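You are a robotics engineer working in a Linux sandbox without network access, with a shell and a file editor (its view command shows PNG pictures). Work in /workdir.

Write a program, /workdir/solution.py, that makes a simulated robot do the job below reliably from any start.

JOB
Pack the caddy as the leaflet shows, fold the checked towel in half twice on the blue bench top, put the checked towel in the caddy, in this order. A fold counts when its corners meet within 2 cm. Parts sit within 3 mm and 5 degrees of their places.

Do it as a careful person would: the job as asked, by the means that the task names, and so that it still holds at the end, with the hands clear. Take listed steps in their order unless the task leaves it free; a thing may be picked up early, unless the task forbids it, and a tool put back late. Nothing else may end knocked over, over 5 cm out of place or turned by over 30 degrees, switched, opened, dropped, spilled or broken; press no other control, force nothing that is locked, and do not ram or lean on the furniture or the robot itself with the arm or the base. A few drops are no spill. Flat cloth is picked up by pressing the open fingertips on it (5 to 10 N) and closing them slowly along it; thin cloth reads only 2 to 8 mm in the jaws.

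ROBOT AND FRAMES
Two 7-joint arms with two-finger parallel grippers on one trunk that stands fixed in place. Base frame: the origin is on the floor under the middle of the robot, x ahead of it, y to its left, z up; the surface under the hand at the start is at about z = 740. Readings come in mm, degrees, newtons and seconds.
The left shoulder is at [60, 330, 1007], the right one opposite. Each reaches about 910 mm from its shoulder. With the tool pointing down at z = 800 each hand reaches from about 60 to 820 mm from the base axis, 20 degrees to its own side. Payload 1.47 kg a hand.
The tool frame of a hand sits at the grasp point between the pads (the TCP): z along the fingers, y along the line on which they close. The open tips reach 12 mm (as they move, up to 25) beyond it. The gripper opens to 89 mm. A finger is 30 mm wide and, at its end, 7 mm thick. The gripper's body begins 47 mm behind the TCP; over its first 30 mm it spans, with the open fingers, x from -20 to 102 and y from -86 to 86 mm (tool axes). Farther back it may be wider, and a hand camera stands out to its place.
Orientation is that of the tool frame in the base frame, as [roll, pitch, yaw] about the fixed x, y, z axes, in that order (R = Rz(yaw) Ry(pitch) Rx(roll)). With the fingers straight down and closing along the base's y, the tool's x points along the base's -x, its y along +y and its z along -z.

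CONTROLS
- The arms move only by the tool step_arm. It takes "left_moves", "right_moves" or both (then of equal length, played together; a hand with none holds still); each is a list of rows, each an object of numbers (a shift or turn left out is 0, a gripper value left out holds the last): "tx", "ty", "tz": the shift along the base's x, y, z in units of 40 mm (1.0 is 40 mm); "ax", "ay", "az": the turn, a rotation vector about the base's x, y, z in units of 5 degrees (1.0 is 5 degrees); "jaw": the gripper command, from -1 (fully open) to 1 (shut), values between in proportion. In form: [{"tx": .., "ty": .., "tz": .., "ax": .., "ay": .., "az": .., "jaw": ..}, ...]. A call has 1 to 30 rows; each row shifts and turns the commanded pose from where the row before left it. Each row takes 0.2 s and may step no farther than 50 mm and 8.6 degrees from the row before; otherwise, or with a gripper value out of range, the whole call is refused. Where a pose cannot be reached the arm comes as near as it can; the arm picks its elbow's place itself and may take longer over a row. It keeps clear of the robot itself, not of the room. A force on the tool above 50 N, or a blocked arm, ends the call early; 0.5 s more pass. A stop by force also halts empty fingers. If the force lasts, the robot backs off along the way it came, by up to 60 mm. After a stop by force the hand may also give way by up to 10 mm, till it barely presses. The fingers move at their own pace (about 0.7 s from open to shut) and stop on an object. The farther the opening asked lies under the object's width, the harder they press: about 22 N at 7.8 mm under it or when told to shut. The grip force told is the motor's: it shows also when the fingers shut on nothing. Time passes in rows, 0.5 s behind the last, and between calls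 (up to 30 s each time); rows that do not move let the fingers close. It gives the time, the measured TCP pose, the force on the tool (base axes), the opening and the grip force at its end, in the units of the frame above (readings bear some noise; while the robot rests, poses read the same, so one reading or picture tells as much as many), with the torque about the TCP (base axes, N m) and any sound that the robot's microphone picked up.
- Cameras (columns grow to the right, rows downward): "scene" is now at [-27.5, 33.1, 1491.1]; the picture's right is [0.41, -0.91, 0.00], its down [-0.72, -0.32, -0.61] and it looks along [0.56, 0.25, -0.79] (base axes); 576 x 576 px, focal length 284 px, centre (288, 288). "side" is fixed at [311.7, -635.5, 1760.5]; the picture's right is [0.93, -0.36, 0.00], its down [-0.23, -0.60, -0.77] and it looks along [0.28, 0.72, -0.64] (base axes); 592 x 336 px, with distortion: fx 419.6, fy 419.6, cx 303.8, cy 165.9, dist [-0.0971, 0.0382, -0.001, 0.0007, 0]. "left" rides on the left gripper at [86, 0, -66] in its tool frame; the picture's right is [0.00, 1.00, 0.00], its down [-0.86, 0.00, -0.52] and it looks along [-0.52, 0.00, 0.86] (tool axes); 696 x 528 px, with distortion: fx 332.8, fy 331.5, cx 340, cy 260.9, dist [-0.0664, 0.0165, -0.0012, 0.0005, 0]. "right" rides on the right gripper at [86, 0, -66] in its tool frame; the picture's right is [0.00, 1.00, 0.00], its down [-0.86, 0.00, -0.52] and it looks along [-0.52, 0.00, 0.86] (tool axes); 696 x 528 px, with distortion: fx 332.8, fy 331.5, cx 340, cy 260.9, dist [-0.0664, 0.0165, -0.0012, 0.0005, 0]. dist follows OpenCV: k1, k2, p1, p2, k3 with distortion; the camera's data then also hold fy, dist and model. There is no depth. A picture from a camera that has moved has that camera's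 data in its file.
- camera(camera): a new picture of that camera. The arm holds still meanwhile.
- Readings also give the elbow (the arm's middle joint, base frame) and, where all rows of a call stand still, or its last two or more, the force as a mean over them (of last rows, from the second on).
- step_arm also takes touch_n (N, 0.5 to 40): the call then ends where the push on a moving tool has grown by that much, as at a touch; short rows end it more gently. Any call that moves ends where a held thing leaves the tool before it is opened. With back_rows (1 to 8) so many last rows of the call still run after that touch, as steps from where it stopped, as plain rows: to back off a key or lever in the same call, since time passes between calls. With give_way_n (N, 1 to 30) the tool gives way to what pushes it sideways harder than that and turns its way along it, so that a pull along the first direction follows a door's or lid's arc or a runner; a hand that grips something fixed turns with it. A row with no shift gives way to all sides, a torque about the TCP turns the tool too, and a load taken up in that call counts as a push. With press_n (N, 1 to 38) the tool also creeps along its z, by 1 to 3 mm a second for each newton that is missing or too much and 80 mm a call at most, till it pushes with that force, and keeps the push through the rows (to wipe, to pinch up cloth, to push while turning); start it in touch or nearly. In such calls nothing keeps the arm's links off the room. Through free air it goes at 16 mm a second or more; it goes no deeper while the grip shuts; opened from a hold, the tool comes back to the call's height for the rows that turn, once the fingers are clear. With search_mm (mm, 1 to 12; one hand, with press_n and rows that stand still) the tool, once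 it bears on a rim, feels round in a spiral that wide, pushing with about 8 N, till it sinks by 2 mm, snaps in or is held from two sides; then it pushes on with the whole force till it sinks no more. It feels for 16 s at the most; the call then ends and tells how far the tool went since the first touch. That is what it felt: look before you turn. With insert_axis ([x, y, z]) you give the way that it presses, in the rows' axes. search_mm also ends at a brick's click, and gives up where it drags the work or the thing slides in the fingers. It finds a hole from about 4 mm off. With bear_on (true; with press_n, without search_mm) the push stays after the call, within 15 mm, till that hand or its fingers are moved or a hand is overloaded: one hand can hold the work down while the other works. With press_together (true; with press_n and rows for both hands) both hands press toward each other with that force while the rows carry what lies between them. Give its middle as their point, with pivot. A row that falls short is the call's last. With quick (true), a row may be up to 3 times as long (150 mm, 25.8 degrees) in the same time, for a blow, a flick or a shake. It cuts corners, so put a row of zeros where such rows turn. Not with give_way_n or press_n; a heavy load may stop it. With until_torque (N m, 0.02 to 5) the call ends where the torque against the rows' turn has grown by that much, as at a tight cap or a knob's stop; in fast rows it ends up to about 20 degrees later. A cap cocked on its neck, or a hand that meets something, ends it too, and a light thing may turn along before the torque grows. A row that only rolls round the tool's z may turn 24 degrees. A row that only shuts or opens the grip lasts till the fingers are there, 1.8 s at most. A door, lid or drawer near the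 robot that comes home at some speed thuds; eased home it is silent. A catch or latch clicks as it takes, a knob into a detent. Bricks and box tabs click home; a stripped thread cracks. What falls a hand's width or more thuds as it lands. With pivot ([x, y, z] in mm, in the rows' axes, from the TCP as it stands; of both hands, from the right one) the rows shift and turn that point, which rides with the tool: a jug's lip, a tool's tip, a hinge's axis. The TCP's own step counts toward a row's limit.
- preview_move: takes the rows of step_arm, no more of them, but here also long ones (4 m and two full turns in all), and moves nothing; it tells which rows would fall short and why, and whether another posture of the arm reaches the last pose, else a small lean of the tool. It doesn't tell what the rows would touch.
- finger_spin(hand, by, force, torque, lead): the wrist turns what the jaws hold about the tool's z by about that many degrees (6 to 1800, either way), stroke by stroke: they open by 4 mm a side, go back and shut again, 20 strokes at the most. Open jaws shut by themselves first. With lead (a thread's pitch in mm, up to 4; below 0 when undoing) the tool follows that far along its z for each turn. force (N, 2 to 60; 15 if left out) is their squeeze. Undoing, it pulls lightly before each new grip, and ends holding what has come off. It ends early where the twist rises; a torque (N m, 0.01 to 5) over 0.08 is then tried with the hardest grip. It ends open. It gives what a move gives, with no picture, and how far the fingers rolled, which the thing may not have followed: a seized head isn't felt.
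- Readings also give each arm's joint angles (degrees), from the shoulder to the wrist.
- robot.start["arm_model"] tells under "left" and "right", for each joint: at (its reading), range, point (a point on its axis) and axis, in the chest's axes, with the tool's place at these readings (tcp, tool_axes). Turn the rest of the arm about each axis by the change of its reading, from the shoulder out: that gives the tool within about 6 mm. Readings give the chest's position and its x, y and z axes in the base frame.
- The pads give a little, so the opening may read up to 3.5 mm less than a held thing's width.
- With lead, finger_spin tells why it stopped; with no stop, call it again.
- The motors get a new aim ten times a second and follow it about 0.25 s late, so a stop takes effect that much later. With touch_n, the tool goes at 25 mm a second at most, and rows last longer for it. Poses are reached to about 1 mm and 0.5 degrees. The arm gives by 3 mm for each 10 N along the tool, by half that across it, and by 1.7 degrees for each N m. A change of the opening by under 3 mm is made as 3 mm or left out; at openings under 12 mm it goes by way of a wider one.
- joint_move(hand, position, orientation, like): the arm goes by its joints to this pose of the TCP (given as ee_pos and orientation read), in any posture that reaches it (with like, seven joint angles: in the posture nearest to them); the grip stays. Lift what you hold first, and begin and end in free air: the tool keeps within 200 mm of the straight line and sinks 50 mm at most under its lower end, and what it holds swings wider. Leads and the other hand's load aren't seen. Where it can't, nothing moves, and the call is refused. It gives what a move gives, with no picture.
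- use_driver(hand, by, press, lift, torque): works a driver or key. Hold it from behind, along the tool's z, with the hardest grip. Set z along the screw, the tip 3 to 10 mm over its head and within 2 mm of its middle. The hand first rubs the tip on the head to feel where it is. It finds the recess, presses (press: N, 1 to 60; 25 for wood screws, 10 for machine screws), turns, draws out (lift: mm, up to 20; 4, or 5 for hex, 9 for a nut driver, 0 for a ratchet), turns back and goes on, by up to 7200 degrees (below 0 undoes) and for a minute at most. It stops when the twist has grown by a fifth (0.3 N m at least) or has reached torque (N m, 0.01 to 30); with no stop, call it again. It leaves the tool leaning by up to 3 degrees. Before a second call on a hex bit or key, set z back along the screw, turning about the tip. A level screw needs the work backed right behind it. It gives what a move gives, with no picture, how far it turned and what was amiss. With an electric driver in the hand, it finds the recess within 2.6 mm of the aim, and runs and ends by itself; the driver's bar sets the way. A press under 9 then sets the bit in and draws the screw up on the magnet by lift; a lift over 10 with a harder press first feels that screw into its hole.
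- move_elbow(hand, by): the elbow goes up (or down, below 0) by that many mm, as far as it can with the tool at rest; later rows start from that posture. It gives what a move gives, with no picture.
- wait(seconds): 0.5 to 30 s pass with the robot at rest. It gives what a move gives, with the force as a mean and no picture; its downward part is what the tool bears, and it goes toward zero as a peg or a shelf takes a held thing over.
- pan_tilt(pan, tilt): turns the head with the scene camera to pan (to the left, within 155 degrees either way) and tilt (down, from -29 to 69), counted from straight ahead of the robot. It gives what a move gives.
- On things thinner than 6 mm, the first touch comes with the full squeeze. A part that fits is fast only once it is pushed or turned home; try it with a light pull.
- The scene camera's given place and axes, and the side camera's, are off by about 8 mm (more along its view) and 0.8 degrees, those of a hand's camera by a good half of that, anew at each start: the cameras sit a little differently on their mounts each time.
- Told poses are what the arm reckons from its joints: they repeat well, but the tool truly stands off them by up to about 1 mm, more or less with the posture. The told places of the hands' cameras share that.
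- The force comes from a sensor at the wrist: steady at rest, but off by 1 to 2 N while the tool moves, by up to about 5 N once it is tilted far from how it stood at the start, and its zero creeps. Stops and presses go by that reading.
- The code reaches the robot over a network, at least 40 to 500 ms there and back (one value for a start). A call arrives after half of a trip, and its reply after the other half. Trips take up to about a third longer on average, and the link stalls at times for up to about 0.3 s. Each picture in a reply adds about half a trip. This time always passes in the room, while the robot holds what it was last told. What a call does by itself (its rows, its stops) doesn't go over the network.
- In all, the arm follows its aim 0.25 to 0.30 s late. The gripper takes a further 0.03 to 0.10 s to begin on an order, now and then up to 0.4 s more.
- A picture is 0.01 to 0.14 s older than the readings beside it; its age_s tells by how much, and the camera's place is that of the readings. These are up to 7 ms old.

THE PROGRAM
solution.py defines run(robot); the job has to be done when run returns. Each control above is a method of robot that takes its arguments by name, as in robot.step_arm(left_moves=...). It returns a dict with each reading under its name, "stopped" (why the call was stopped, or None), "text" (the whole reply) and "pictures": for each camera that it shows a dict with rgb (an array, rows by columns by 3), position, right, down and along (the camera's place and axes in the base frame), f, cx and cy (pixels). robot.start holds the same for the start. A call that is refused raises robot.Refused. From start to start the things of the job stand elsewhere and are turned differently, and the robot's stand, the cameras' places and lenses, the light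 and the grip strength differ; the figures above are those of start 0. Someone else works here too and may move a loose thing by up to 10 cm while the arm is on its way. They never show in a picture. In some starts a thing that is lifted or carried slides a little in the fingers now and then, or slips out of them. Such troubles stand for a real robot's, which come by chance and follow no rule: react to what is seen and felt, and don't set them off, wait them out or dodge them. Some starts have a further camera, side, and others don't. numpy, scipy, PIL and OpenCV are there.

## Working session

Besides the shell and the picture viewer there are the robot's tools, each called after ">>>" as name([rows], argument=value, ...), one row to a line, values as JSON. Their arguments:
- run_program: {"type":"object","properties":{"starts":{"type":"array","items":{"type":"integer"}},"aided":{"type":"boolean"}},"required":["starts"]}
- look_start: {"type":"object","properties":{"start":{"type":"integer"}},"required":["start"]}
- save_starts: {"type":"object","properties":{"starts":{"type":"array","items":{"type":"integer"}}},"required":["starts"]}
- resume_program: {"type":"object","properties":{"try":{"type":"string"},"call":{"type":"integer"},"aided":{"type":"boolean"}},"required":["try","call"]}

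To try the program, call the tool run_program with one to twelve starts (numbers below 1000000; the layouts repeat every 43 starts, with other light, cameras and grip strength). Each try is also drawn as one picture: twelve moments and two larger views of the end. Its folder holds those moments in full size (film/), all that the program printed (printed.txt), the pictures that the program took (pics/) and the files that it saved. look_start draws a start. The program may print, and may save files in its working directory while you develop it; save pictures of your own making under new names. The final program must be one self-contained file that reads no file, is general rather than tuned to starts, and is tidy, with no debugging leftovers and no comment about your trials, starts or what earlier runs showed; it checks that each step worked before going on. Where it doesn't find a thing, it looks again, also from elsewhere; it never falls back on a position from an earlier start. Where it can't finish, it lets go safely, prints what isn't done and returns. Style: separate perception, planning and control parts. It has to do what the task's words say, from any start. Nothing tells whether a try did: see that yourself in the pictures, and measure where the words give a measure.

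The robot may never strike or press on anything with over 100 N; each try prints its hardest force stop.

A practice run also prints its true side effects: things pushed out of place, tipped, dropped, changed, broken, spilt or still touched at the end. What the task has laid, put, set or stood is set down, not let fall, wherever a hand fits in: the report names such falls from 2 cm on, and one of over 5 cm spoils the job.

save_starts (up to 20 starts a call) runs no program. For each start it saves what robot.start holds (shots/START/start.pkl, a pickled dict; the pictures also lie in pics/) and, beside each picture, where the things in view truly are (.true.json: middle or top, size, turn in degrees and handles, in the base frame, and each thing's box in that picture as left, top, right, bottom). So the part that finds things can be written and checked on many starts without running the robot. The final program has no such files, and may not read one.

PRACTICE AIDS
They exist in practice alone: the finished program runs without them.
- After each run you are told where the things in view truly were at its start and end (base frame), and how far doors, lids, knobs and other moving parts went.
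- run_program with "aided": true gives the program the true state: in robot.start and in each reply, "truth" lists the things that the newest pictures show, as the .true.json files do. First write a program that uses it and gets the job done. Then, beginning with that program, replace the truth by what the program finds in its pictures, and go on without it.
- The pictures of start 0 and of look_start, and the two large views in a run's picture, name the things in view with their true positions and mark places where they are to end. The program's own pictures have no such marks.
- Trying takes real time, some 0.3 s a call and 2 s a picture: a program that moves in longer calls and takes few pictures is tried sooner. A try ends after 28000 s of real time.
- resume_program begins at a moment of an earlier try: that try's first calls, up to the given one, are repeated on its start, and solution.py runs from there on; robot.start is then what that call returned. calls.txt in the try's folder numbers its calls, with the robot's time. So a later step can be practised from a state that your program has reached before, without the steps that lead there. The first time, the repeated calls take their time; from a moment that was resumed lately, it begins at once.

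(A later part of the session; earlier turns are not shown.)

```bash
cd /workdir; ls runs/069_start5040/pics | tail -12; sed -n 1790,2048p solution.py
```

```text
190_left.json
190_left.png
202_left.json
202_left.png
204_left.json
204_left.png
211_left.json
211_left.png
217_left.json
217_left.png
231_left.json
231_left.png
        hands.move("left", shifted(grasp, z=headroom(part) - 8), step=15)
        if hands.feel("left", grasp, 6) and hands.pose("left")[2] > grasp[2] + 4:
            raise Trouble("the fingers met something on their way down")
        hands.shut(["left"], approach_opening(kind) - 5, 2 * kind.grip_radius - 5, 5)
        if not self.has_in_hand(kind) or hands.opening("left") > 2 * kind.grip_radius + (12 if part.askew else 4):
            raise Trouble("the fingers did not close on it")
        self.grasp = hands.pose("left")
        closing = axes_of(self.grasp)[:, 1]
        self.part = Part(kind, part.foot + closing * ((self.grasp[:3] - part.foot) @ closing),
                         unit(part.axis - closing * (part.axis @ closing)))

    def has_in_hand(self, kind):
        return self.hands.holds("left") and self.hands.opening("left") > 2 * kind.grip_radius - 7

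    def check_grip(self):
        if not self.has_in_hand(self.part.kind):
            raise Trouble("it slipped out")

    def look_at_part(self):
        """Checks that the part is still held, and notes where it sits in the fingers. Gives the picture."""
        self.check_grip()
        view = self.lookout.look()
        self.part, self.grasp = find_held_part(view, self.part.carried(self.grasp, view.pose)), view.pose
        return view

    def lift(self):
        """Raises the held part so far that it cannot reach down to where it stood, however it slides."""
        hands = self.hands
        before = min(hands.force("left")[2], 0)
        hands.move("left", shifted(hands.pose("left"), z=headroom(self.part) - 16), step=30, settle=2)
        if hands.force("left")[2] < before - 4.5:
            raise Trouble("something heavy hangs on it")
        self.look_at_part()

    def carry(self, goal):
        """Takes the held part to the pose goal, low but with room for it to slide down in the fingers."""
        hands, part = self.hands, self.part
        body = np.concatenate([part.points, part.points - UP * 12])
        points = np.concatenate([hand_points(hands.opening("left")), (body - self.grasp[:3]) @ axes_of(self.grasp)])
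        self.lookout.travel(goal, points, 18, step=30)

    def seat(self, azimuth):
        """Brings the held part over its seat and pushes it home. Tells whether it went in."""
        hands, scene, kind = self.hands, self.scene, self.part.kind
        depth, radii = BLOCK_Z - FLOOR_Z, [6, 9]

        def seated_pose(azimuth):
            return resting_pose(self.part, self.grasp, seated(kind, scene.caddy).foot, azimuth)

        for _ in range(5):
            expected = scene.caddy.to_base(kind.seat)
            for height in (35, 125):
                self.carry(shifted(seated_pose(azimuth), z=depth + height))
                if self.lookout.follow_caddy([self.look_at_part()], self.part):
                    break
            else:
                return False
            if length(scene.caddy.to_base(kind.seat) - expected) > 12:
                ranked = rank_poses(scene, map(seated_pose, azimuths(expected)), release_opening(kind), 110)
                azimuth = ranked[0][1][3] if ranked else azimuth
                continue
            home, radius = seated_pose(azimuth), radii.pop(0)
            hands.move("left", shifted(home, z=depth + 25), step=15)
            hands.feel("left", shifted(home, z=-8), 3, step=3)
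            if 2 < hands.pose("left")[2] - home[2] < depth - 4:
                hands.feel("left", shifted(home, z=-8), 7, step=3)
            if hands.pose("left")[2] > home[2] + 9:
                hands.push_home("left", radius)
            self.check_grip()
            if hands.pose("left")[2] < home[2] + 9:
                return True
            self.lift()
            if not radii:
                break
        return False

    def set_down(self, pose):
        """Brings the held part over a resting pose and lowers it till it rests."""
        self.carry(shifted(pose, z=25))
        self.hands.feel("left", shifted(pose, z=-10), 3, step=3)


# ======================================================================================
# The job: the towel
# ======================================================================================

class Folder:
    """Folds the towel with both hands and lays it in the tray."""

    def __init__(self, hands, lookout):
        self.hands, self.lookout, self.scene = hands, lookout, lookout.scene
        self.towel = self.scene.towel
        self.flat_size = None

    def measure(self, near, yaw, z=4.0):
        self.towel = self.lookout.measure_towel(np.asarray(near)[:2], yaw, z)
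        return self.towel

    def rest_right_hand(self):
        pose = self.hands.pose("right")
        above = pose_of(pose[0], pose[1] - 60, max(pose[2], 200), pose[3])
        self.hands.move("right", above, RIGHT_REST, opening=FULL_OPENING)
        if self.hands.winding("right") > WOUND:
            self.hands.unwind("right")

    def fold_once(self):
        hands, scene = self.hands, self.scene
        self.flat_size = self.measure(self.towel.frame.origin if self.towel else WORK_MIDDLE, 0, TOWEL_Z).size
        for attempt in range(5):
            flat = self.towel
            plan = plan_first_fold(flat, scene.corner)
            if self.pinch(plan, 7 + attempt):
                break
            print("The towel was not pinched evenly with both hands; trying again.")
            hands.play(hands.rows({hand: [shifted(path[0], z=18)] for hand, path in plan["touch"].items()}, 10, 8))
            hands.grip(SIDE, [0, 0, *range(12, 53, 5)], press_n=4)
            hands.move_both({hand: path[:1] for hand, path in plan["approach"].items()})
            self.rest_right_hand()
            self.smooth(flat)
        else:
            raise Trouble("the towel could not be pinched")
        hands.move_both(plan["lift"], step=22, settle=3)
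        hands.move_both(plan["lay"], step=15)
        hands.grip(SIDE, [15, 30])
        hands.move_both(plan["leave"], step=15)
        self.rest_right_hand()
        strip = self.measure(scene.corner + (175, self.flat_size[1] / 2 - OVERHANG), 0)
        self.check_fold(strip.size, self.flat_size / (2, 1), (12, 20))

    def pinch(self, plan, tolerance):
        """Pinches the middle line with both hands and raises it a little. Tells whether both hold it, with
        equal halves on both sides."""
        hands = self.hands

        def both_hold():
            return all(1.2 < hands.opening(hand) < 9 for hand in SIDE)

        self.lookout.go(shifted(plan["approach"]["left"][0], z=60), 52)
        hands.move("right", shifted(plan["approach"]["right"][0], y=-60, z=100), opening=52)
        hands.move_both(plan["approach"])
        for hand in SIDE:
            hands.feel(hand, plan["touch"][hand][0], 3, step=2.5)
        hands.grip(SIDE, [52, 52, 52, *range(47, 13, -5), 0, 0, 0, 0], press_n=7)
        return (both_hold() and not hands.play(hands.rows(plan["peel"], 10, 8)) and both_hold()
                and all(abs(pinch_offset(self.lookout.look(hand))) < tolerance for hand in SIDE))

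    def smooth(self, flat):
        """Draws the corners that a pinch has pulled in back out to where they were, which opens any pleat."""
        outwards = rectangle(-1, 1, 0, 0) @ flat.frame.axes
        self.measure(flat.frame.origin, 0, TOWEL_Z)
        for _ in range(3):
            corners = self.towel.corners
            missing = np.sum((flat.corners - corners) * outwards, 1)
            if max(missing[:2].sum(), missing[2:].sum()) < 12:
                return
            for corner, outward_way, distance in zip(corners, outwards, missing):
                if distance > 6:
                    point = corner + 34 * unit(flat.frame.origin - corner)
                    self.push(point, flat.frame.yaw, 16, outward_way * min(distance + 3, 60), 0)
            self.measure(flat.frame.origin, 0, TOWEL_Z)

    @staticmethod
    def check_fold(size, expected, allowed):
        if np.any(size - expected > allowed) or np.any(size - expected < -20):
            raise Trouble(f"the folded towel measures {size.round()} mm instead of {expected.round()}")

    def fold_again(self):
        hands, corner = self.hands, self.scene.corner
        for _ in range(4):
            strip = self.towel
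            error = strip.frame.y - strip.size[1] / 2 - (corner[1] - OVERHANG)
            if abs(error) > 8 or abs(strip.frame.yaw) > 4:
                self.slide(strip.frame.origin - (0, error), 0)
                continue
            plan = plan_second_fold(strip, corner)
            self.lookout.go(pose_of(330, corner[1] + 520, 260, -60), FULL_OPENING)
            hands.move("right", shifted(plan["approach"][0], z=80), *plan["approach"], opening=55)
            hands.move("right", *plan["grasp"], step=10)
            hands.shut(["right"], 47, 10, 8)
            if 1.2 < hands.opening("right") < 14:
                break
            print("The strip's end was not grasped; trying again.")
            hands.grip(["right"], [25, 40, 55])
            hands.move("right", *plan["approach"][::-1], step=15)
            self.rest_right_hand()
            self.measure(strip.frame.origin, 0)
        else:
            raise Trouble("the strip's end could not be grasped")
        hands.move("right", *plan["fold"], step=25)
        hands.grip(["right"], [15, 30])
        hands.move("right", *plan["leave"], step=15)
        self.rest_right_hand()
        packet = self.measure(strip.frame.to_base((0, strip.size[1] / 4)), 90)
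        self.check_fold(packet.size, self.flat_size[::-1] / 2, (12, 20))

    def push(self, point, azimuth, opening, shift, turn):
        """Presses on the towel at a point with the left fingertips, and shifts and turns them."""
        hands = self.hands
        self.lookout.go(tips_at(point, 17, azimuth), opening)
        hands.feel("left", tips_at(point, -14, azimuth), 2, step=2.5)
        hands.slide("left", pose_of(*shift, 0, turn), 5)
        hands.lift_off("left", 50, step=40)

    def slide(self, place, yaw):
        """Slides the folded towel to a place and a yaw."""
        frame = self.towel.frame
        turn = float(np.clip(wrap(yaw - frame.yaw), -110, 110))
        azimuth = -60 - turn / 2
        self.push(frame.origin, azimuth + (frame.yaw - azimuth + 90) % 180 - 90, 80, place - frame.origin, turn)
        self.measure(place, frame.yaw + turn)

    def bring_to_edge(self):
        """Slides the folded towel till its loose end hangs over the bench's near edge."""
        corner = self.scene.corner
        for _ in range(5):
            frame, size = self.towel.frame, self.towel.size
            place = np.array([corner[0] - OVERHANG + size[0] / 2, max(60, corner[1] + 105)])
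            turn = abs(wrap(180 - frame.yaw))
            if turn < 3 and abs(frame.x - place[0]) < 4 and abs(frame.y - place[1]) < 40:
                return
            self.slide(place + (60 * (turn > 20), 0), 180)
        raise Trouble("the towel could not be slid to the bench's edge")

    def put_in_caddy(self):
        hands, scene, lookout = self.hands, self.scene, self.lookout
        if not lookout.follow_caddy(lookout.look_down_on(at_height(scene.caddy.origin, BLOCK_Z), [0], 330)):
            lookout.follow_caddy(lookout.look_from(OVERVIEW))
        hanging = self.towel.size[0] - OVERHANG + 2
        for _ in range(3):
            self.bring_to_edge()
            plan = plan_packet_grasp(self.towel, scene.corner)
            laying = plan_packet_laying(scene, plan["lift"][-1], hanging)
            lookout.go(plan["approach"][0], 55)
            hands.move("left", *plan["approach"][1:])
            hands.move("left", *plan["grasp"], step=10)
            hands.shut(["left"], 47, 10, 8)
            if 3 < hands.opening("left") < 16:
                break
            print("The folded towel was not grasped; trying again.")
            hands.grip(["left"], [25, 40, 55])
            hands.move("left", *plan["approach"][::-1], step=15)
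            self.measure(self.towel.frame.origin, 180)
        else:
            raise Trouble("the folded towel could not be grasped")
        hands.move("left", *plan["lift"], step=20)
        hands.move("left", *laying["carry"], step=30)
        hands.move("left", *laying["hover"], settle=4)
        hands.move("left", *laying["lay"], step=18)
        hands.grip(["left"], [15, 30])
        hands.move("left", *laying["leave"], step=12)
        self.check_in_tray()

    def check_in_tray(self):
        caddy = self.scene.caddy
        packet = self.measure(caddy.to_base(TRAY_MIDDLE), caddy.yaw, FLOOR_Z + 5)
        if np.any(np.abs(caddy.to_local(packet.corners) - TRAY_MIDDLE) > np.add(TRAY_HALF, 6)):
            raise Trouble("the towel is not wholly in the tray")
        self.check_fold(packet.size, self.flat_size[::-1] / 2, (20, 22))
```

View /workdir/runs/069_start5040/film.png

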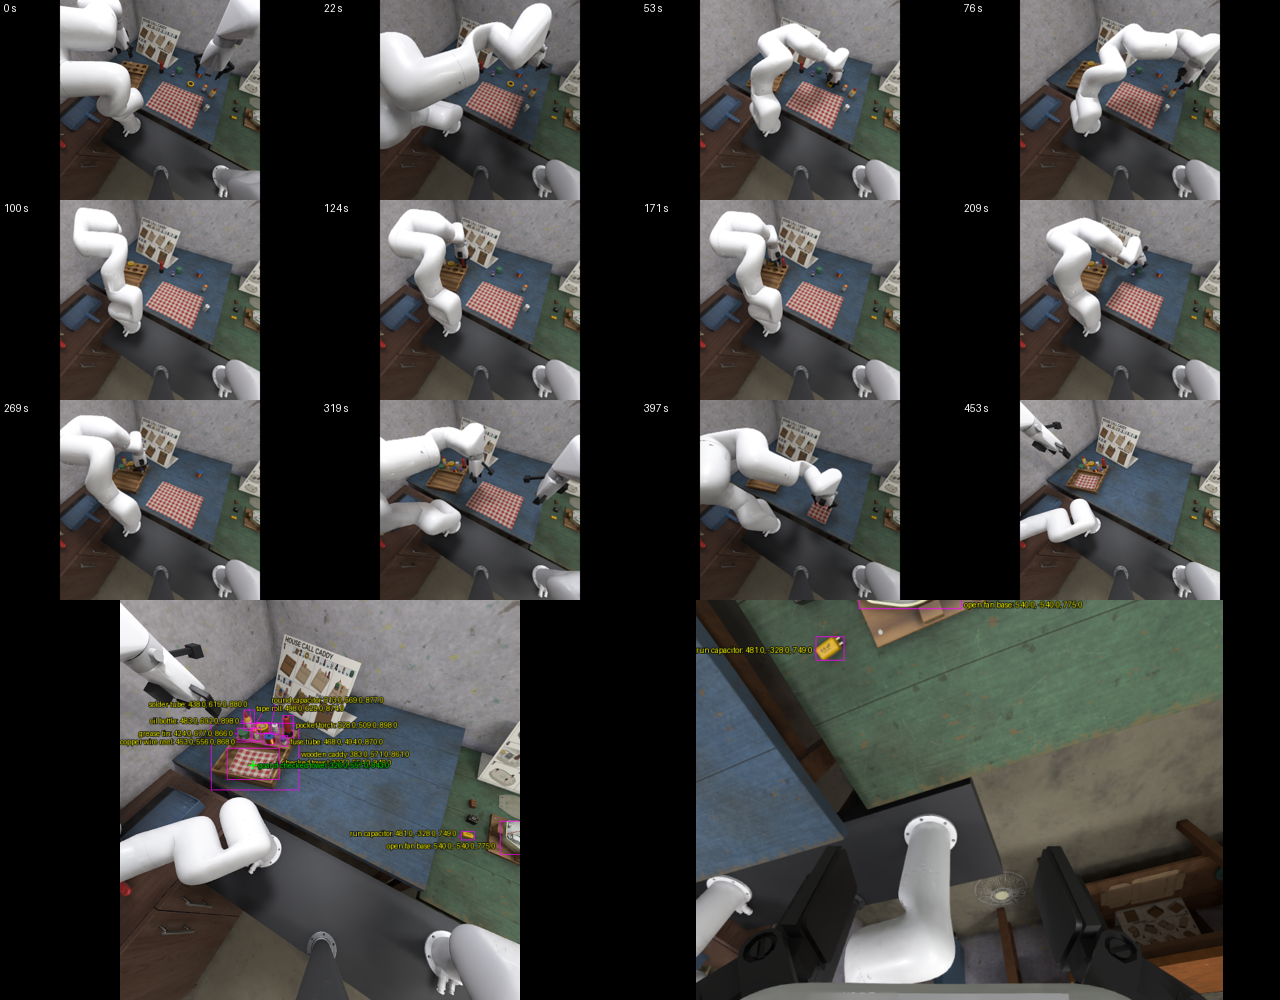

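View /workdir/runs/069_start5040/pics/231_left.png

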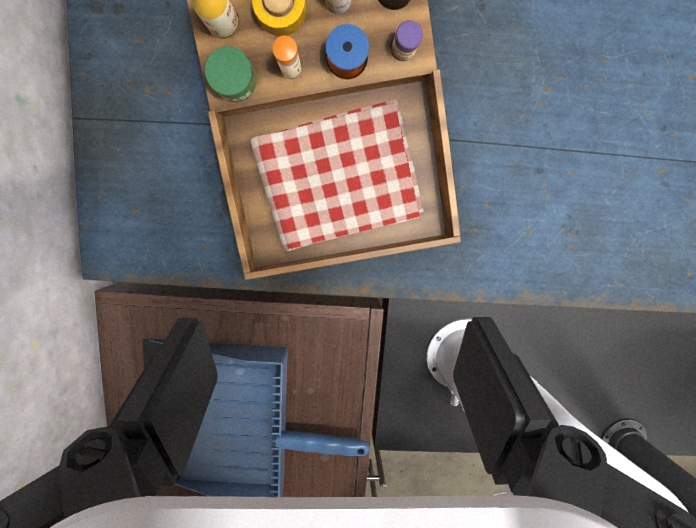

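```bash
cd /workdir; cat src/b4_bench.py; grep -n "def measure_towel" -A32 solution.py
```

```text
# ======================================================================================
# Perception: the bench, the leaflet and the towel
# ======================================================================================

def find_bench_corner(views):
    """The bench's near right corner, if its edges show. Their paint may be worn, so brightness has the last word."""
    near, right = -200, -300
    pattern = [("bench", 1, rectangle(near, near + 12, right, 400)),
               ("bench", -1, rectangle(near - 15, near, right, 400)),
               ("bench", -1, rectangle(near - 70, near - 20, right, 400)),
               ("cloth", -1, rectangle(near - 70, near - 20, right, 400)),
               ("bench", 1, rectangle(near, 300, right, right + 12)),
               ("bench", -1, rectangle(near, 300, right - 15, right))]
    corner = find_pattern(views, pattern, WORK_MIDDLE - (120, 90), 150, 0, [0])[0][1].to_base((near, right))
    for axis, channels, worn in ((0, (1, 1, 1), 10), (1, (0, 0, 1), 0)):
        across = -np.eye(3)[axis]
        points = at_height(corner, 0) + across * worn + np.arange(20, 700, 4)[:, None] * np.eye(3)[1 - axis]
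        places = []
        for view in views:
            bare = view.free * (cv2.dilate(view.likeness("check"), np.ones((9, 9))) < 0.5)
            pixels, _, found, _ = find_edges(view, view.rgb @ np.float32(channels), bare.astype(np.float32), points,
                                             np.tile(across, (len(points), 1)), 9)
            places.extend(view.on_plane(pixels[found], 0)[:, axis])
        agreeing = np.abs(np.subtract.outer(places, places)) < 1.5
        if len(places) < 20 or agreeing.sum(1).max() < 20:
            return None
        corner[axis] = np.mean(np.array(places)[agreeing[agreeing.sum(1).argmax()]])
    return corner


def find_leaflet(views):
    """The score and the frame of the leaflet: the middle of its front edge, with x pointing to its back."""
    half = LEAFLET_HALF_WIDTH
    pattern = [("white", 2, rectangle(2, 14, -half, half)), ("white", -2, rectangle(-20, -3, -half, half))]
    for side in (-1, 1):
        pattern += [("white", 0.5, rectangle(2, 14, side * (half - 40), side * (half - 3))),
                    ("white", -0.5, rectangle(-4, 8, side * (half + 8), side * (half + 45)))]
    return find_pattern(views, pattern, WORK_MIDDLE + (80, 350), 260, 0, range(-30, 31, 2))[0]


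def find_towel(views, middle, reach, z, scale=1.5):
    """Points on the outline of the checked cloth, if there is any within reach of middle."""
    def disc(diameter):
        return cv2.getStructuringElement(cv2.MORPH_ELLIPSE, (int(diameter / scale) | 1,) * 2)

    cloth, red = ((from_above(views, colour, middle, reach, z, scale) > 0).astype(np.uint8)
                  for colour in ("cloth", "check"))
    cloth = cv2.morphologyEx(cloth & cv2.dilate(red, disc(60)), cv2.MORPH_CLOSE, disc(7))
    count, patches = cv2.connectedComponents(cv2.morphologyEx(cloth, cv2.MORPH_OPEN, disc(5)))
    reds = np.bincount(patches[(red > 0) & (patches > 0)], minlength=count) * scale ** 2
    if reds.max() < 2000:
        return None
    towel = (patches == reds.argmax()).astype(np.uint8)
    outline = max(cv2.findContours(towel, cv2.RETR_EXTERNAL, cv2.CHAIN_APPROX_NONE)[0], key=len)
    return (outline[:, 0, ::-1] - len(patches) // 2) * scale + middle[:2]


def shows_all_round(views, outline, z):
    """Whether the pictures show what lies just outside the outline, so that it is not cut short."""
    outside = at_height(outline + 5 * unit(outline - outline.mean(0)), z)
    return np.mean(sum(view.sample(view.free, view.project(outside)) for view in views) < 0.5) < 0.01


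def pinch_offset(view):
    """How far the middle of the towel's end is to the side of the black fingers that pinch it. It needs no
    calibrated camera, as the cloth is redder than blue and the bench is not."""
    frame, sideways = Frame(*view.pose[:2], view.pose[3]), np.arange(-160, 161)

    def colours(ahead, z):
        points = frame.to_base(np.stack(np.meshgrid(ahead, sideways), -1))
        return view.sample(view.rgb, view.project(at_height(points, z)))

    below = colours(np.arange(-20, 26, 3), TOWEL_Z)
    bare = sideways[np.sum(below[..., 0] > below[..., 2], 1) < 3]
    middle = (bare[bare < -40].max(initial=-160) + bare[bare > 40].min(initial=160)) / 2
    reds = colours([15], view.pose[2] - 14)[np.abs(sideways) < 24, 0, 0]
    fingers = np.flatnonzero(reds < 0.7 * reds.min() + 0.3 * np.percentile(reds, 80)) - len(reds) // 2
    return middle - (fingers[0] + fingers[-1]) / 2 if len(fingers) else middle


@dataclass(frozen=True)
class Cloth:
    """The smallest rectangle round the towel, and the towel's corners, from (-x, -y) round to (-x, +y)."""
    frame: Frame
    size: np.ndarray
    corners: np.ndarray

    @staticmethod
    def around(outline, yaw):
        """The rectangle's x is the side that points most nearly along yaw."""
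        box = cv2.boxPoints(cv2.minAreaRect(outline.astype(np.float32)))
        frame = Frame(*box.mean(0), yaw + (bearing(box[1] - box[0]) - yaw + 45) % 90 - 45)
        local = frame.to_local(outline)
        return Cloth(frame, np.ptp(local, axis=0), outline[np.argmax(local @ rectangle(-1, 1, -1, 1).T, 0)])
1655:    def measure_towel(self, near, yaw, z=4.0):
1656-        """The rectangle round the towel, from pictures that show all of it; looks all over the bench if need be."""
1657-        for _ in range(3):
1658-            ahead = outward("left", near)
1659-            views = self.look_down_on(at_height(near - 30 * heading(0), z), [np.clip(-ahead, -50, 50)], 400)
1660-            outline = find_towel(views, near, 330, z)
1661-            if outline is None:
1662-                outline = find_towel(self.look_from(OVERVIEW), WORK_MIDDLE, 520, z)
1663-                if outline is None:
1664-                    break
1665-            elif shows_all_round(views, outline, z):
1666-                return Cloth.around(outline, yaw)
1667-            else:
1668-                near = Cloth.around(outline, yaw).frame.origin
1669-                views += self.look_down_on(at_height(near, z), (-60, 60), 400)
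1670-                outline = find_towel(views, near, 330, z)
1671-                if outline is None:
1672-                    continue
1673-                if shows_all_round(views, outline, z):
1674-                    return Cloth.around(outline, yaw)
1675-            near = Cloth.around(outline, yaw).frame.origin
1676-        raise Trouble("the towel is not to be seen as a whole")
1677-
1678-
1679-# ======================================================================================
1680-# The job: packing
1681-# ======================================================================================
1682-
1683-class Packer:
1684-    """Brings the parts into their seats with the left hand. The held part is as it was with the hand at grasp."""
1685-
1686-    def __init__(self, hands, lookout):
1687-        self.hands, self.lookout, self.scene = hands, lookout, lookout.scene
```

```bash
cd /workdir; cat src/b1_view.py; sed -n 1,120p src/a_base.py; ls dev; cat dev/py
```

```text
# ======================================================================================
# Perception: pictures
# ======================================================================================

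def colour_likeness(shades, colour):
    def within(value, low, high, fade):
        return np.clip(1 - np.maximum(low - value, value - high) / fade, 0, 1)

    hue, saturation, value = cv2.split(shades)
    return np.max([within(wrap(hue - (h0 + h1) / 2), (h0 - h1) / 2, (h1 - h0) / 2, 7) * within(saturation, s0, s1, 0.09)
                   * within(value, v0, v1, 25) for h0, h1, s0, s1, v0, v1 in COLOURS[colour]], 0).astype(np.float32)


def white_balance(views):
    """The gains that give the bench top its known colour."""
    pixels = np.concatenate([view.rgb[::4, ::4][view.free[::4, ::4] > 0] for view in views]) + 1
    blueness = pixels[:, 2] / pixels[:, 0]
    return BENCH_RGB / np.median(pixels[blueness > np.percentile(blueness, 62)], 0)


class View:
    """A picture of a hand's camera, rid of its distortion, with the hand's pose and opening."""

    def __init__(self, picture, pose, opening, level, mount, gains):
        self.lens = np.array([[picture["f"], 0, picture["cx"]],
                              [0, picture.get("fy", picture["f"]), picture["cy"]],
                              [0, 0, 1]])
        self.size = picture["rgb"].shape[1::-1]
        maps = cv2.initUndistortRectifyMap(self.lens, np.array(picture.get("dist", np.zeros(5)), float), None,
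                                           self.lens, self.size, cv2.CV_32FC1)
        self.rgb = cv2.GaussianBlur(cv2.remap(picture["rgb"].astype(np.float32), *maps, cv2.INTER_CUBIC,
                                              borderMode=cv2.BORDER_REPLICATE), (0, 0), 0.7).clip(0, 255)
        self.told_position = np.array(picture["position"]) - UP * level
        axes = np.column_stack([picture[axis] for axis in ("right", "down", "along")])
        self.told_axes = Rotation.from_matrix(axes).as_matrix()
        self.pose, self.opening, self.gains = pose, opening, gains
        self.likenesses = {}
        self.calibrate(mount)

    def calibrate(self, mount):
        """Takes the mount as known, or as unknown if it is None."""
        self.remount(np.zeros(6) if mount is None else mount)
        self.free = self.beside_hand(24 if mount is None else 4)

    def remount(self, mount):
        """Corrects the camera's told place by a shift and a turn in its own axes."""
        self.position = self.told_position + self.told_axes @ mount[:3]
        self.axes = self.told_axes @ Rotation.from_rotvec(mount[3:6], degrees=True).as_matrix()

    def project(self, points):
        seen = (np.asarray(points) - self.position) @ self.axes @ self.lens.T
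        return np.clip(seen[..., :2] / np.maximum(seen[..., 2:], 1.0), -4000, 4000)

    def on_plane(self, pixels, z):
        rays = at_height(pixels, 1.0) @ np.linalg.inv(self.lens).T @ self.axes.T
        return self.position + rays * ((z - self.position[2]) / np.minimum(rays[..., 2:], -0.05))

    def sample(self, image, pixels):
        """The image's values at the pixels, and zero outside it."""
        flat = np.asarray(pixels, np.float32).reshape(-1, 2)
        padded = np.concatenate([flat, np.zeros((-len(flat) % 512 or 512, 2), np.float32)]).reshape(-1, 512, 2)
        values = cv2.remap(image, padded, None, cv2.INTER_LINEAR)
        return values.reshape(-1, *image.shape[2:])[:len(flat)].reshape(*pixels.shape[:-1], *image.shape[2:])

    def blank(self, value=0.0):
        return np.full(self.size[::-1], value, np.float32)

    def paint(self, image, points, value, grow=0):
        """Fills the outline of the points' convex hull."""
        hull = cv2.convexHull(np.round(self.project(points) * 8).astype(np.int32))
        cv2.fillConvexPoly(image, hull, value, shift=3)
        if grow:
            cv2.polylines(image, [hull], True, value, 2 * grow, shift=3)
        return image

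    def beside_hand(self, grow):
        """One where the picture shows something other than the hand itself."""
        free = self.blank(1.0)
        outline, axes = finger_outline(self.opening), axes_of(self.pose)
        inner = np.interp(outline[:, 2], [-47, tip_reach(self.opening) - 40], [5, self.opening / 2])
        for side in (-1, 1):
            rings = [[(across * x, side * edge, z) for across in (-1, 1) for edge in (y, inside)]
                     for (x, y, z), inside in zip(outline, inner)]
            for ring, following in zip(rings, rings[1:]):
                self.paint(free, self.pose[:3] + np.array(ring + following) @ axes.T, 0.0, grow)
        self.paint(free, self.pose[:3] + box_points((-22, -52, -70), (22, 52, -47), 200) @ axes.T, 0.0, grow)
        free[[0, 1, -2, -1]] = free[:, [0, 1, -2, -1]] = 0
        return free

    @cached_property
    def shades(self):
        return cv2.cvtColor((self.rgb * self.gains + 3).astype(np.float32), cv2.COLOR_RGB2HSV)

    @cached_property
    def slopes(self):
        """The products xx, xy and yy of the picture's slopes, summed over its colours."""
        levels = np.log(self.rgb * self.gains + 15).astype(np.float32)
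        x, y = (cv2.Sobel(levels, -1, *order, scale=1 / 8) for order in ((1, 0), (0, 1)))
        return cv2.GaussianBlur(np.dstack([(x * x).sum(2), (x * y).sum(2), (y * y).sum(2)]), (0, 0), 0.7)

    def likeness(self, colour):
        """How much each pixel has the colour, from 0 to 1."""
        if colour not in self.likenesses:
            self.likenesses[colour] = colour_likeness(self.shades, colour)
        return self.likenesses[colour]


def from_above(views, colour, middle, reach, z, scale):
    """How much a level square round middle has the colour, from -1 to 1, and zero where no picture shows it.
    Rows run along x and columns along y."""
    ticks = np.arange(-(reach // scale), reach // scale + 1) * scale
    points = at_height(np.stack(np.meshgrid(ticks, ticks, indexing="ij"), -1) + middle[:2], z)
    votes = sum(view.sample(np.dstack([(2 * view.likeness(colour) - 1) * view.free, view.free]), view.project(points))
                for view in views)
    return votes[..., 0] / np.maximum(votes[..., 1], 1)


def find_pattern(views, pattern, middle, reach, z, yaws, scale=3):
    """For each yaw the best place, within reach of middle, for a level pattern of (colour, weight, outline) patches.
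    Gives (score up to 1, frame), best first."""
    half = int(max(np.linalg.norm(outline, axis=1).max() for _, _, outline in pattern) // scale) + 1
    plans = {colour: from_above(views, colour, middle, reach + half * scale, z, scale) for colour, _, _ in pattern}
    found = []
    for yaw in yaws:
        scores = 0
        for colour, plan in plans.items():
            kernel = np.zeros((2 * half + 1,) * 2, np.float32)
            for _, weight, outline in (patch for patch in pattern if patch[0] == colour):
                corners = (Frame(0, 0, yaw).to_base(outline) / scale + half)[:, ::-1]
                patch = cv2.fillConvexPoly(np.zeros_like(kernel), np.round(corners * 16).astype(np.int32), 1.0, shift=4)
                kernel += patch * weight / patch.sum()
            scores = scores + cv2.matchTemplate(plan, kernel, cv2.TM_CCORR)
        place = (np.array(np.unravel_index(np.argmax(scores), scores.shape)) - len(scores) // 2) * scale + middle[:2]
        found.append((scores.max() / sum(abs(weight) for _, weight, _ in pattern), Frame(*place, yaw)))
    return sorted(found, key=lambda item: -item[0])


def find_edges(view, image, free, points, across, span):
    """Where the image falls most steeply within span pixels of each point, going across.
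    Gives those pixels, the edge's normals in the picture and which of them were found."""
    pixels = view.project(points)
    along = unit(view.project(points + np.cross(across, UP)) - pixels)
    normals = along @ [[0, 1], [-1, 0]]
    normals *= np.sign(np.sum(normals * (view.project(points + across) - pixels), 1))[:, None]
    offsets = np.arange(-span - 1.5, span + 1.6, 0.5)
    lines = pixels[:, None] + offsets[:, None] * normals[:, None]
    values = sum(view.sample(image, lines + slide * along[:, None]) for slide in (-1.5, 0, 1.5)) / 3
    falls = values[:, :-4] - values[:, 4:]
    best = np.clip(np.argmax(falls * (1 - 0.3 * (offsets[2:-2] / span) ** 2), 1), 1, falls.shape[1] - 2)
    before, peak, after = (falls[np.arange(len(points)), best + k] for k in (-1, 0, 1))
    fine = np.clip(0.5 * (before - after) / np.minimum(before - 2 * peak + after, -1e-6), -1, 1)
    visible = view.sample(free, lines).min(1) > 0.99
    found = visible & (peak > 5) & (peak >= before) & (peak >= after)
    return pixels + (offsets[2:-2][best] + 0.5 * fine)[:, None] * normals, normals, found, visible


"""Pack the caddy as its leaflet shows, fold the checked towel twice and lay it in the caddy's tray.

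Lengths are in mm and angles in degrees, along the base's axes, but heights count from the bench top.
A pose is [x, y, z, azimuth, tilt, roll]: the tool's x (the camera's side) points to the azimuth, a
tilt leans the fingers that way, and a roll leans them 90 degrees to the left of it.
"""
from contextlib import suppress
from dataclasses import dataclass, field, replace
from functools import cached_property, lru_cache
from itertools import islice, product

import cv2
import numpy as np
from scipy.optimize import least_squares
from scipy.spatial.transform import Rotation


# ======================================================================================
# The things of the job
# ======================================================================================

@dataclass(frozen=True)
class Kind:
    """A part. Its profile lists, from the foot up, (top height, lower radius, upper radius, colour).
    Its mark is the colour to look for and the height at which it shows."""
    name: str
    seat: tuple
    profile: tuple
    tip_height: float
    grip_radius: float
    mark: tuple
    on_peg: bool = False

    @property
    def height(self):
        return self.profile[-1][0]

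    @property
    def radius(self):
        return max(section[1] for section in self.profile)

    @property
    def stands_on_head(self):
        return self.profile[-1][2] > 0.8 * self.radius and self.profile != self.profile[:1]

    @property
    def sections(self):
        bottoms = [0] + [section[0] for section in self.profile]
        return [(bottom, *section) for bottom, section in zip(bottoms, self.profile)]


# In the leaflet's order, with their seats in the caddy's frame.
KINDS = (
    Kind("tape roll", (-30.1, 126.1), ((19, 27, 27, "yellow"),), 2.5, 27, ("yellow", 19), on_peg=True),
    Kind("oil bottle", (-94.1, 126.1), ((21, 17, 17, "amber"), (57, 17, 17, "label"), (66, 17, 17, "amber"),
                                        (77, 17, 8, "amber"), (110, 8, 3, "red")), 44, 17, ("amber", 66)),
    Kind("torch", (94.1, 126.1), ((26, 20, 20, "black"), (36, 20, 14, "black"), (108, 14, 14, "red"),
                                  (110, 7, 7, "black")), 48, 14, ("red", 85)),
    Kind("capacitor", (32.0, 126.1), ((60, 14, 14, "white"), (69, 8, 8, None)), 29, 14, ("white", 50)),
    Kind("solder tube", (-30.1, 65.1), ((63, 11, 11, "label"), (74, 11.5, 11.5, "orange")), 36, 11.5, ("orange", 70)),
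    Kind("grease tin", (-94.1, 65.1), ((1, 23, 23, "white"), (47, 24, 24, "green")), 26, 24, ("green", 24)),
    Kind("fuse tube", (94.1, 65.1), ((20, 13, 13, "purple"), (41, 13, 13, "label"), (54, 13.5, 13.5, "purple")),
         26, 13.5, ("purple", 50)),
    Kind("wire reel", (32.0, 65.1), ((4, 22, 22, "blue"), (46, 21, 21, "copper"), (50, 22, 22, "blue")),
         26, 22, ("copper", 25)),
)

# Each colour is one or more ranges of hue, saturation and value, once the bench has been given BENCH_RGB.
BENCH_RGB = np.array([74.0, 92.0, 108.0])
COLOURS = {
    "bench": [(198, 216, 0.16, 0.42, 45, 170)],
    "wood": [(24, 37, 0.28, 0.6, 45, 215)],
    "cloth": [(-12, 15, 0.2, 0.75, 75, 400), (-180, 180, 0, 0.22, 165, 400)],
    "check": [(-12, 12, 0.4, 0.72, 75, 400)],
    "white": [(-180, 180, 0, 0.14, 70, 400)],
    "label": [(-180, 180, 0, 0.2, 45, 400)],
    "black": [(-180, 180, 0, 1, 0, 50)],
    "red": [(-8, 9, 0.5, 0.9, 45, 400)],
    "copper": [(14, 26, 0.63, 1, 35, 400)],
    "orange": [(21, 33, 0.6, 0.85, 100, 400), (21, 58, 0.28, 0.7, 230, 400)],
    "amber": [(38, 55, 0.42, 0.85, 45, 400)],
    "yellow": [(42, 53, 0.55, 0.95, 60, 400), (42, 62, 0.3, 0.95, 230, 400)],
    "green": [(128, 160, 0.22, 0.6, 35, 400)],
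    "blue": [(209, 224, 0.47, 0.8, 40, 400), (209, 224, 0.25, 0.8, 185, 400)],
    "purple": [(236, 275, 0.18, 0.55, 40, 400)],
}

USUAL_BENCH_HEIGHT = 835.0
BENCH_SIZE, GAP_TO_WALLS = (810.0, 1080.0), 35.0
WORK_MIDDLE = np.array([550.0, 270.0])
CADDY_HALF = (128.3, 158.3)
BLOCK_FROM_Y = 34.0
BLOCK_Z, WALL_Z, FLOOR_Z, PEG_Z = 30.0, 39.5, 8.0, 52.0
PEG_RADIUS, HOLE_PLAY = 15.5, 0.5
TRAY_MIDDLE, TRAY_HALF = (0.0, -58.0), (119.0, 91.0)
LEAFLET_HALF_WIDTH, LEAFLET_DEPTH, LEAFLET_HEIGHT, LEAFLET_LEAN = 210.0, 193.0, 265.0, 134.0

TOWEL_Z, OVERHANG, TOWARD_CORNERS = 1.5, 20.0, 36.0

SIDE = {"left": 1, "right": -1}
SHOULDER = {"left": np.array([60.0, 330.0, 172.0]), "right": np.array([60.0, -330.0, 172.0])}
FULL_OPENING, TIP_LENGTH = 89.0, 24.5
CAMERA_IN_HAND = np.array([86.0, 0.0, -66.0])
WRIST_IN_HAND, WRIST_RADIUS = np.array([-76.0, 0.0, -247.0]), 72.0
UP = np.array([0.0, 0.0, 1.0])


class Trouble(Exception):
    """A step did not work."""


# ======================================================================================
# Geometry
# ======================================================================================

def wrap(angle):
    return (angle + 180) % 360 - 180


def heading(angle):
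ba0.py
common.py
dragtest.py
draw0.py
droptest.py
droptest2.py
ed.py
exp1.py
exp2.py
exp3.py
exp4.py
exp5.py
exp6.py
exp_p1.py
exp_p2.py
exp_t2.py
exp_t3.py
exp_t4.py
exp_t5.py
exp_t6.py
exp_t7.py
exp_t8.py
explib.py
fix66.py
fix66b.py
fix68.py
gains.pkl
keys.py
kin.py
knock.py
lastpics.py
lay.py
layouts.pkl
leaf.py
leaflets.pkl
lg.sh
m0.npy
mc.py
mcdraw.py
meas.py
meas64.py
mkresume.py
mounts.pkl
multi.py
pl.py
post.py
py
seats.py
see_exp.py
seepics.py
solution_063.py
solution_067.py
solution_069.py
spread.py
src_bak_057
src_bak_061
src_bak_063
t1.py
t_all.py
t_askew.py
t_askew_list.py
t_askew_plan.py
t_bench.py
t_cad.py
t_cadmove.py
t_chain.py
t_col.py
t_dim.py
t_drops.py
t_f2.py
t_f3.py
t_l4.py
t_lay.py
t_lift.py
t_moves.py
t_parts.py
t_parts2.py
t_plan.py
t_reach.py
t_route.py
t_seatcol.py
t_seatrate.py
t_slide.py
t_slide2.py
t_slide_v.py
t_slips.py
t_slips2.py
t_towelplan.py
tab.py
tail.py
tidy64.py
tidy64b.py
tow.py
tow2.py
v.py
vp.py
wrapdev.py
#!/bin/bash
cd /workdir/dev; PYTHONPATH=/workdir/dev:$PYTHONPATH exec python "$@"
```

```bash
cd /workdir; cat dev/common.py; cat dev/lastpics.py; cat dev/meas.py; cat runs/069_start5040/pics/231_left.json; tail -5 runs/069_start5040/calls.txt | cut -c1-300; grep -n "class Lookout" -A110 solution.py
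```

```text
import pickle, json, glob, numpy as np, cv2
def start(s): return pickle.load(open(f'/workdir/shots/{s}/start.pkl','rb'))
def truth(s):
    T={}
    for f in glob.glob(f'/workdir/shots/{s}/pics/*.true.json'):
        for t in json.load(open(f))['things']: T.setdefault(t['name'],t)
    return T
def save(name,rgb): cv2.imwrite(f'/workdir/view/{name}.png',np.ascontiguousarray(rgb[...,::-1]) if rgb.ndim==3 else rgb)
def grid(ims,n):
    h=max(i.shape[0] for i in ims); w=max(i.shape[1] for i in ims)
    r=(len(ims)+n-1)//n
    o=np.zeros((r*h,n*w,3),np.uint8)
    for k,i in enumerate(ims):
        if i.ndim==2: i=np.dstack([i]*3)
        o[k//n*h:k//n*h+i.shape[0],k%n*w:k%n*w+i.shape[1]]=i
    return o
def project(pic,P):
    P=np.asarray(P,float); d=P-np.asarray(pic['position'])
    z=d@np.asarray(pic['along']); x=d@np.asarray(pic['right'])/z; y=d@np.asarray(pic['down'])/z
    if 'dist' in pic:
        k1,k2,p1,p2,k3=pic['dist']; r=x*x+y*y; g=1+k1*r+k2*r*r+k3*r**3
        x,y=x*g+2*p1*x*y+p2*(r+2*x*x),y*g+p1*(r+2*y*y)+2*p2*x*y
    u=pic['cx']+pic['f']*x; v=pic['cy']+pic.get('fy',pic['f'])*y
    u=np.where(z>0,u,-1e4)
    return np.stack([u,v],-1)
def rect(pic,c,yaw,z,hw,hh,s=1.0):
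    a=np.radians(yaw); ex=np.array([np.cos(a),np.sin(a)]); ey=np.array([-np.sin(a),np.cos(a)])
    X,Y=np.meshgrid(np.arange(-hw*s,hw*s)/s,-np.arange(-hh*s,hh*s)/s)
    P=np.dstack([c[0]+X*ex[0]+Y*ey[0],c[1]+X*ex[1]+Y*ey[1],np.full(X.shape,float(z))])
    uv=project(pic,P).astype(np.float32)
    return cv2.remap(pic['rgb'],uv[...,0],uv[...,1],cv2.INTER_CUBIC)
def loadpic(run,n):
    p=json.load(open(f'/workdir/runs/{run}/pics/{n}.json')); p['rgb']=cv2.imread(f'/workdir/runs/{run}/pics/{n}.png')[...,::-1].copy(); return p
import sys,glob,os
from common import *
r=sorted(glob.glob('/workdir/runs/*'))[-1] if len(sys.argv)<2 or sys.argv[1]=='-' else glob.glob('/workdir/runs/'+sys.argv[1]+'*')[0]
sc=float(sys.argv[2]) if len(sys.argv)>2 else .6
fs=[f for f in sorted(glob.glob(r+'/pics/*.png')) if not os.path.basename(f).startswith('000')]
if len(sys.argv)>3:
    a=sys.argv[3]
    fs=fs[slice(*[int(k) if k else None for k in a.split(':')])] if ':' in a else [f for f in fs if os.path.basename(f)[:3] in a.split(',')]
ims=[]
for f in fs:
    im=cv2.imread(f)[...,::-1]
    if 'scene' in f: im=cv2.resize(im[120:400,130:460],None,fx=1.88,fy=1.88,interpolation=cv2.INTER_CUBIC)
    im=cv2.resize(im,None,fx=sc,fy=sc,interpolation=cv2.INTER_AREA); cv2.putText(im,os.path.basename(f)[:-4],(3,12),0,.45,(0,255,0)); ims.append(im)
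save('a',grid(ims,int(sys.argv[4]) if len(sys.argv)>4 else 4)); print(r,len(fs))
import numpy as np,sys,glob
from PIL import Image,ImageDraw
sys.path.insert(0,'/workdir'); import solution as S
K=[S.KINDS[i] for i in (1,0,3,2,5,4,7,6)]; ims=[]
for l in sys.stdin.read().strip().split('\n'):
    v=np.array(l.split(),float); F=S.Frame(*v[1:4]); P=v[4:20].reshape(8,2); C=v[20:32].reshape(4,3); s=int(v[0])
    e=np.linalg.norm(F.to_local(P)-[k.seat for k in K],axis=1)
    print(s,'seat miss %.1f'%e.max(),'corners %.1f'%np.linalg.norm(C[:,None]-C,axis=-1).max(),'in tray',bool(np.all(np.abs(F.to_local(C)-S.TRAY_MIDDLE)<S.TRAY_HALF)))
    im=Image.open(sorted(glob.glob(f'/workdir/runs/{sys.argv[1]}_start{s}/pics/*left*.png'))[-1]).convert('RGB').crop((90,0,610,400)).resize((312,240))
    ImageDraw.Draw(im).text((5,5),str(s),fill=(255,255,0)); ims.append(im)
W=Image.new('RGB',(312*4,240*3))
for i,im in enumerate(ims): W.paste(im,(312*(i%4),240*(i//4)))
W.save(f'/workdir/view/end{sys.argv[1]}.png')
{"position": [296.9, 558.4, 1247.3], "right": [0.0627, -0.998, 0.0047], "down": [-0.9829, -0.061, 0.1735], "along": [-0.1729, -0.0155, -0.9848], "f": 332.8, "cx": 340.0, "cy": 260.9, "fy": 331.5, "dist": [-0.0664, 0.0165, -0.0012, 0.0005, 0], "model": "radial", "age_s": 0.047}194 448.0 s camera
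195 449.4 s step_arm
196 450.3 s step_arm
197 451.6 s step_arm
198 452.5 s step_arm
1472:class Lookout:
1473-    """Carries the left hand's camera round and keeps the scene up to date with what it sees."""
1474-
1475-    def __init__(self, hands):
1476-        self.hands, self.scene = hands, Scene()
1477-        self.mount, self.gains = None, np.ones(3)
1478-
1479-    def look(self, hand="left"):
1480-        hands, mount = self.hands, self.mount if hand == "left" else None
1481-        return View(hands.picture(hand), hands.pose(hand), hands.opening(hand), hands.level, mount, self.gains)
1482-
1483-    def travel(self, goal, points, lowest, **options):
1484-        """Takes the left hand over everything to goal, by way of its rest if the arm has to unwind."""
1485-        hands = self.hands
1486-
1487-        def follow_route(goal, slack):
1488-            route = plan_route(self.scene, "left", hands.pose("left"), goal, points, lowest)
1489-            hands.move("left", *route, slack=slack, **options)
1490-
1491-        if hands.winding("left") < WOUND:
1492-            follow_route(goal, np.inf)
1493-            if hands.is_at("left", goal) and hands.winding("left") < STUCK:
1494-                return
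1495-        follow_route(LEFT_REST, 9)
1496-        hands.unwind("left")
1497-        follow_route(goal, 1)
1498-
1499-    def go(self, goal, opening):
1500-        """Travels with the empty hand."""
1501-        self.travel(goal, hand_points(opening), 125, opening=opening)
1502-
1503-    def look_from(self, poses):
1504-        """Pictures from those of the poses that the hand gets to."""
1505-        views = []
1506-        for pose in poses:
1507-            try:
1508-                self.go(pose, FULL_OPENING)
1509-            except Trouble:
1510-                continue
1511-            views.append(self.look())
1512-        if not views:
1513-            raise Trouble("the camera could not be brought into place")
1514-        return views
1515-
1516-    def look_down_on(self, point, turns, distance, tilts=21):
1517-        """Pictures of a point from above, at about these turns from the arm's own direction."""
1518-        return self.look_from(plan_looks(self.scene, point, turns, distance, tilts))
1519-
1520-    def survey(self):
1521-        """Finds the things of the job, and the camera's place on the hand."""
1522-        scene, views = self.scene, []
1523-        for poses in (OVERVIEW, OTHER_OVERVIEW, OVERVIEW):
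1524-            views += self.look_from(poses)
1525-            self.gains[:] = white_balance(views[1:3] or views)
1526-            try:
1527-                self.calibrate(views)
1528-            except Trouble as trouble:
1529-                print(f"Looking again: {trouble}.")
1530-                views = views if self.mount is None else []
1531-                continue
1532-            scene.corner = find_bench_corner(views)
1533-            if scene.corner is not None:
1534-                break
1535-        else:
1536-            raise Trouble("the bench and the caddy were not found")
1537-        outline = find_towel(views, WORK_MIDDLE, 420, TOWEL_Z)
1538-        scene.towel = None if outline is None else Cloth.around(outline, 0)
1539-        self.find_parts(views, KINDS, scene.spots(4))
1540-
1541-    def calibrate(self, views):
1542-        """Finds the leaflet and the caddy, and then the camera's mount from several sides of the caddy."""
1543-        scene = self.scene
1544-        score, scene.leaflet = find_leaflet(views)
1545-        if score < 0.35:
1546-            raise Trouble("the leaflet was not found")
1547-        _, rough = outline_caddy(views, WORK_MIDDLE + (-100, 330), 300, range(0, 180, 3))
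1548-        nearest = min(views, key=lambda view: length(view.position[:2] - rough.origin))
1549-        both_ways = [Scene(caddy=replace(rough, yaw=rough.yaw + turn)) for turn in (0, 180)]
1550-        fits = [fit_caddy([nearest], guess, (20, 14, 10, 6, 4), np.zeros(6)) for guess in both_ways]
1551-        scene.caddy, _, mount, quality = max(fits, key=lambda fit: fit[3])
1552-        if quality < 0.5:
1553-            raise Trouble("the caddy was not found")
1554-        block = at_height(scene.caddy.to_base((0, 90)), BLOCK_Z)
1555-        close = [nearest] + self.look_down_on(block, (95, 0, -95), 230, tilts=(0, 35, 0))
1556-        for spans in ((20, 14, 10, 6), (6, 4, 3, 2)):
1557-            scene.caddy, rise, mount, quality = fit_caddy(close, scene, spans, mount)
1558-            for view in views + close:
1559-                view.calibrate(mount)
1560-        if quality < 0.6:
1561-            raise Trouble("the pictures of the caddy do not agree")
1562-        self.mount = mount
1563-        if abs(rise) > 4:
1564-            self.hands.level += rise
1565-            raise Trouble("the bench is at another height")
1566-
1567-    def find_parts(self, views, kinds, spots, enough=SURE, least=LIKELY):
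1568-        """Looks for loose parts at the spots. The plain white one comes last, as labels look like it."""
1569-        scene = self.scene
1570-        for kind in sorted(kinds, key=lambda kind: kind.mark[0] == "white"):
1571-            scene.note(kind)
1572-            sights = sights_of(views, scene.parts)
1573-            rating, part = search_part(sights, kind, spots, 1)
1574-            if rating < enough:
1575-                for stance, doubt in [(0, 0.0)] + [(-1, 0.08)] * kind.stands_on_head:
1576-                    other_rating, other = search_part(sights, kind, spots, stance)
1577-                    if other_rating - doubt > rating:
1578-                        rating, part = other_rating, other
1579-            if rating > least:
1580-                scene.note(kind, part)
1581-
1582-    def search_for(self, kind, near=None):
```

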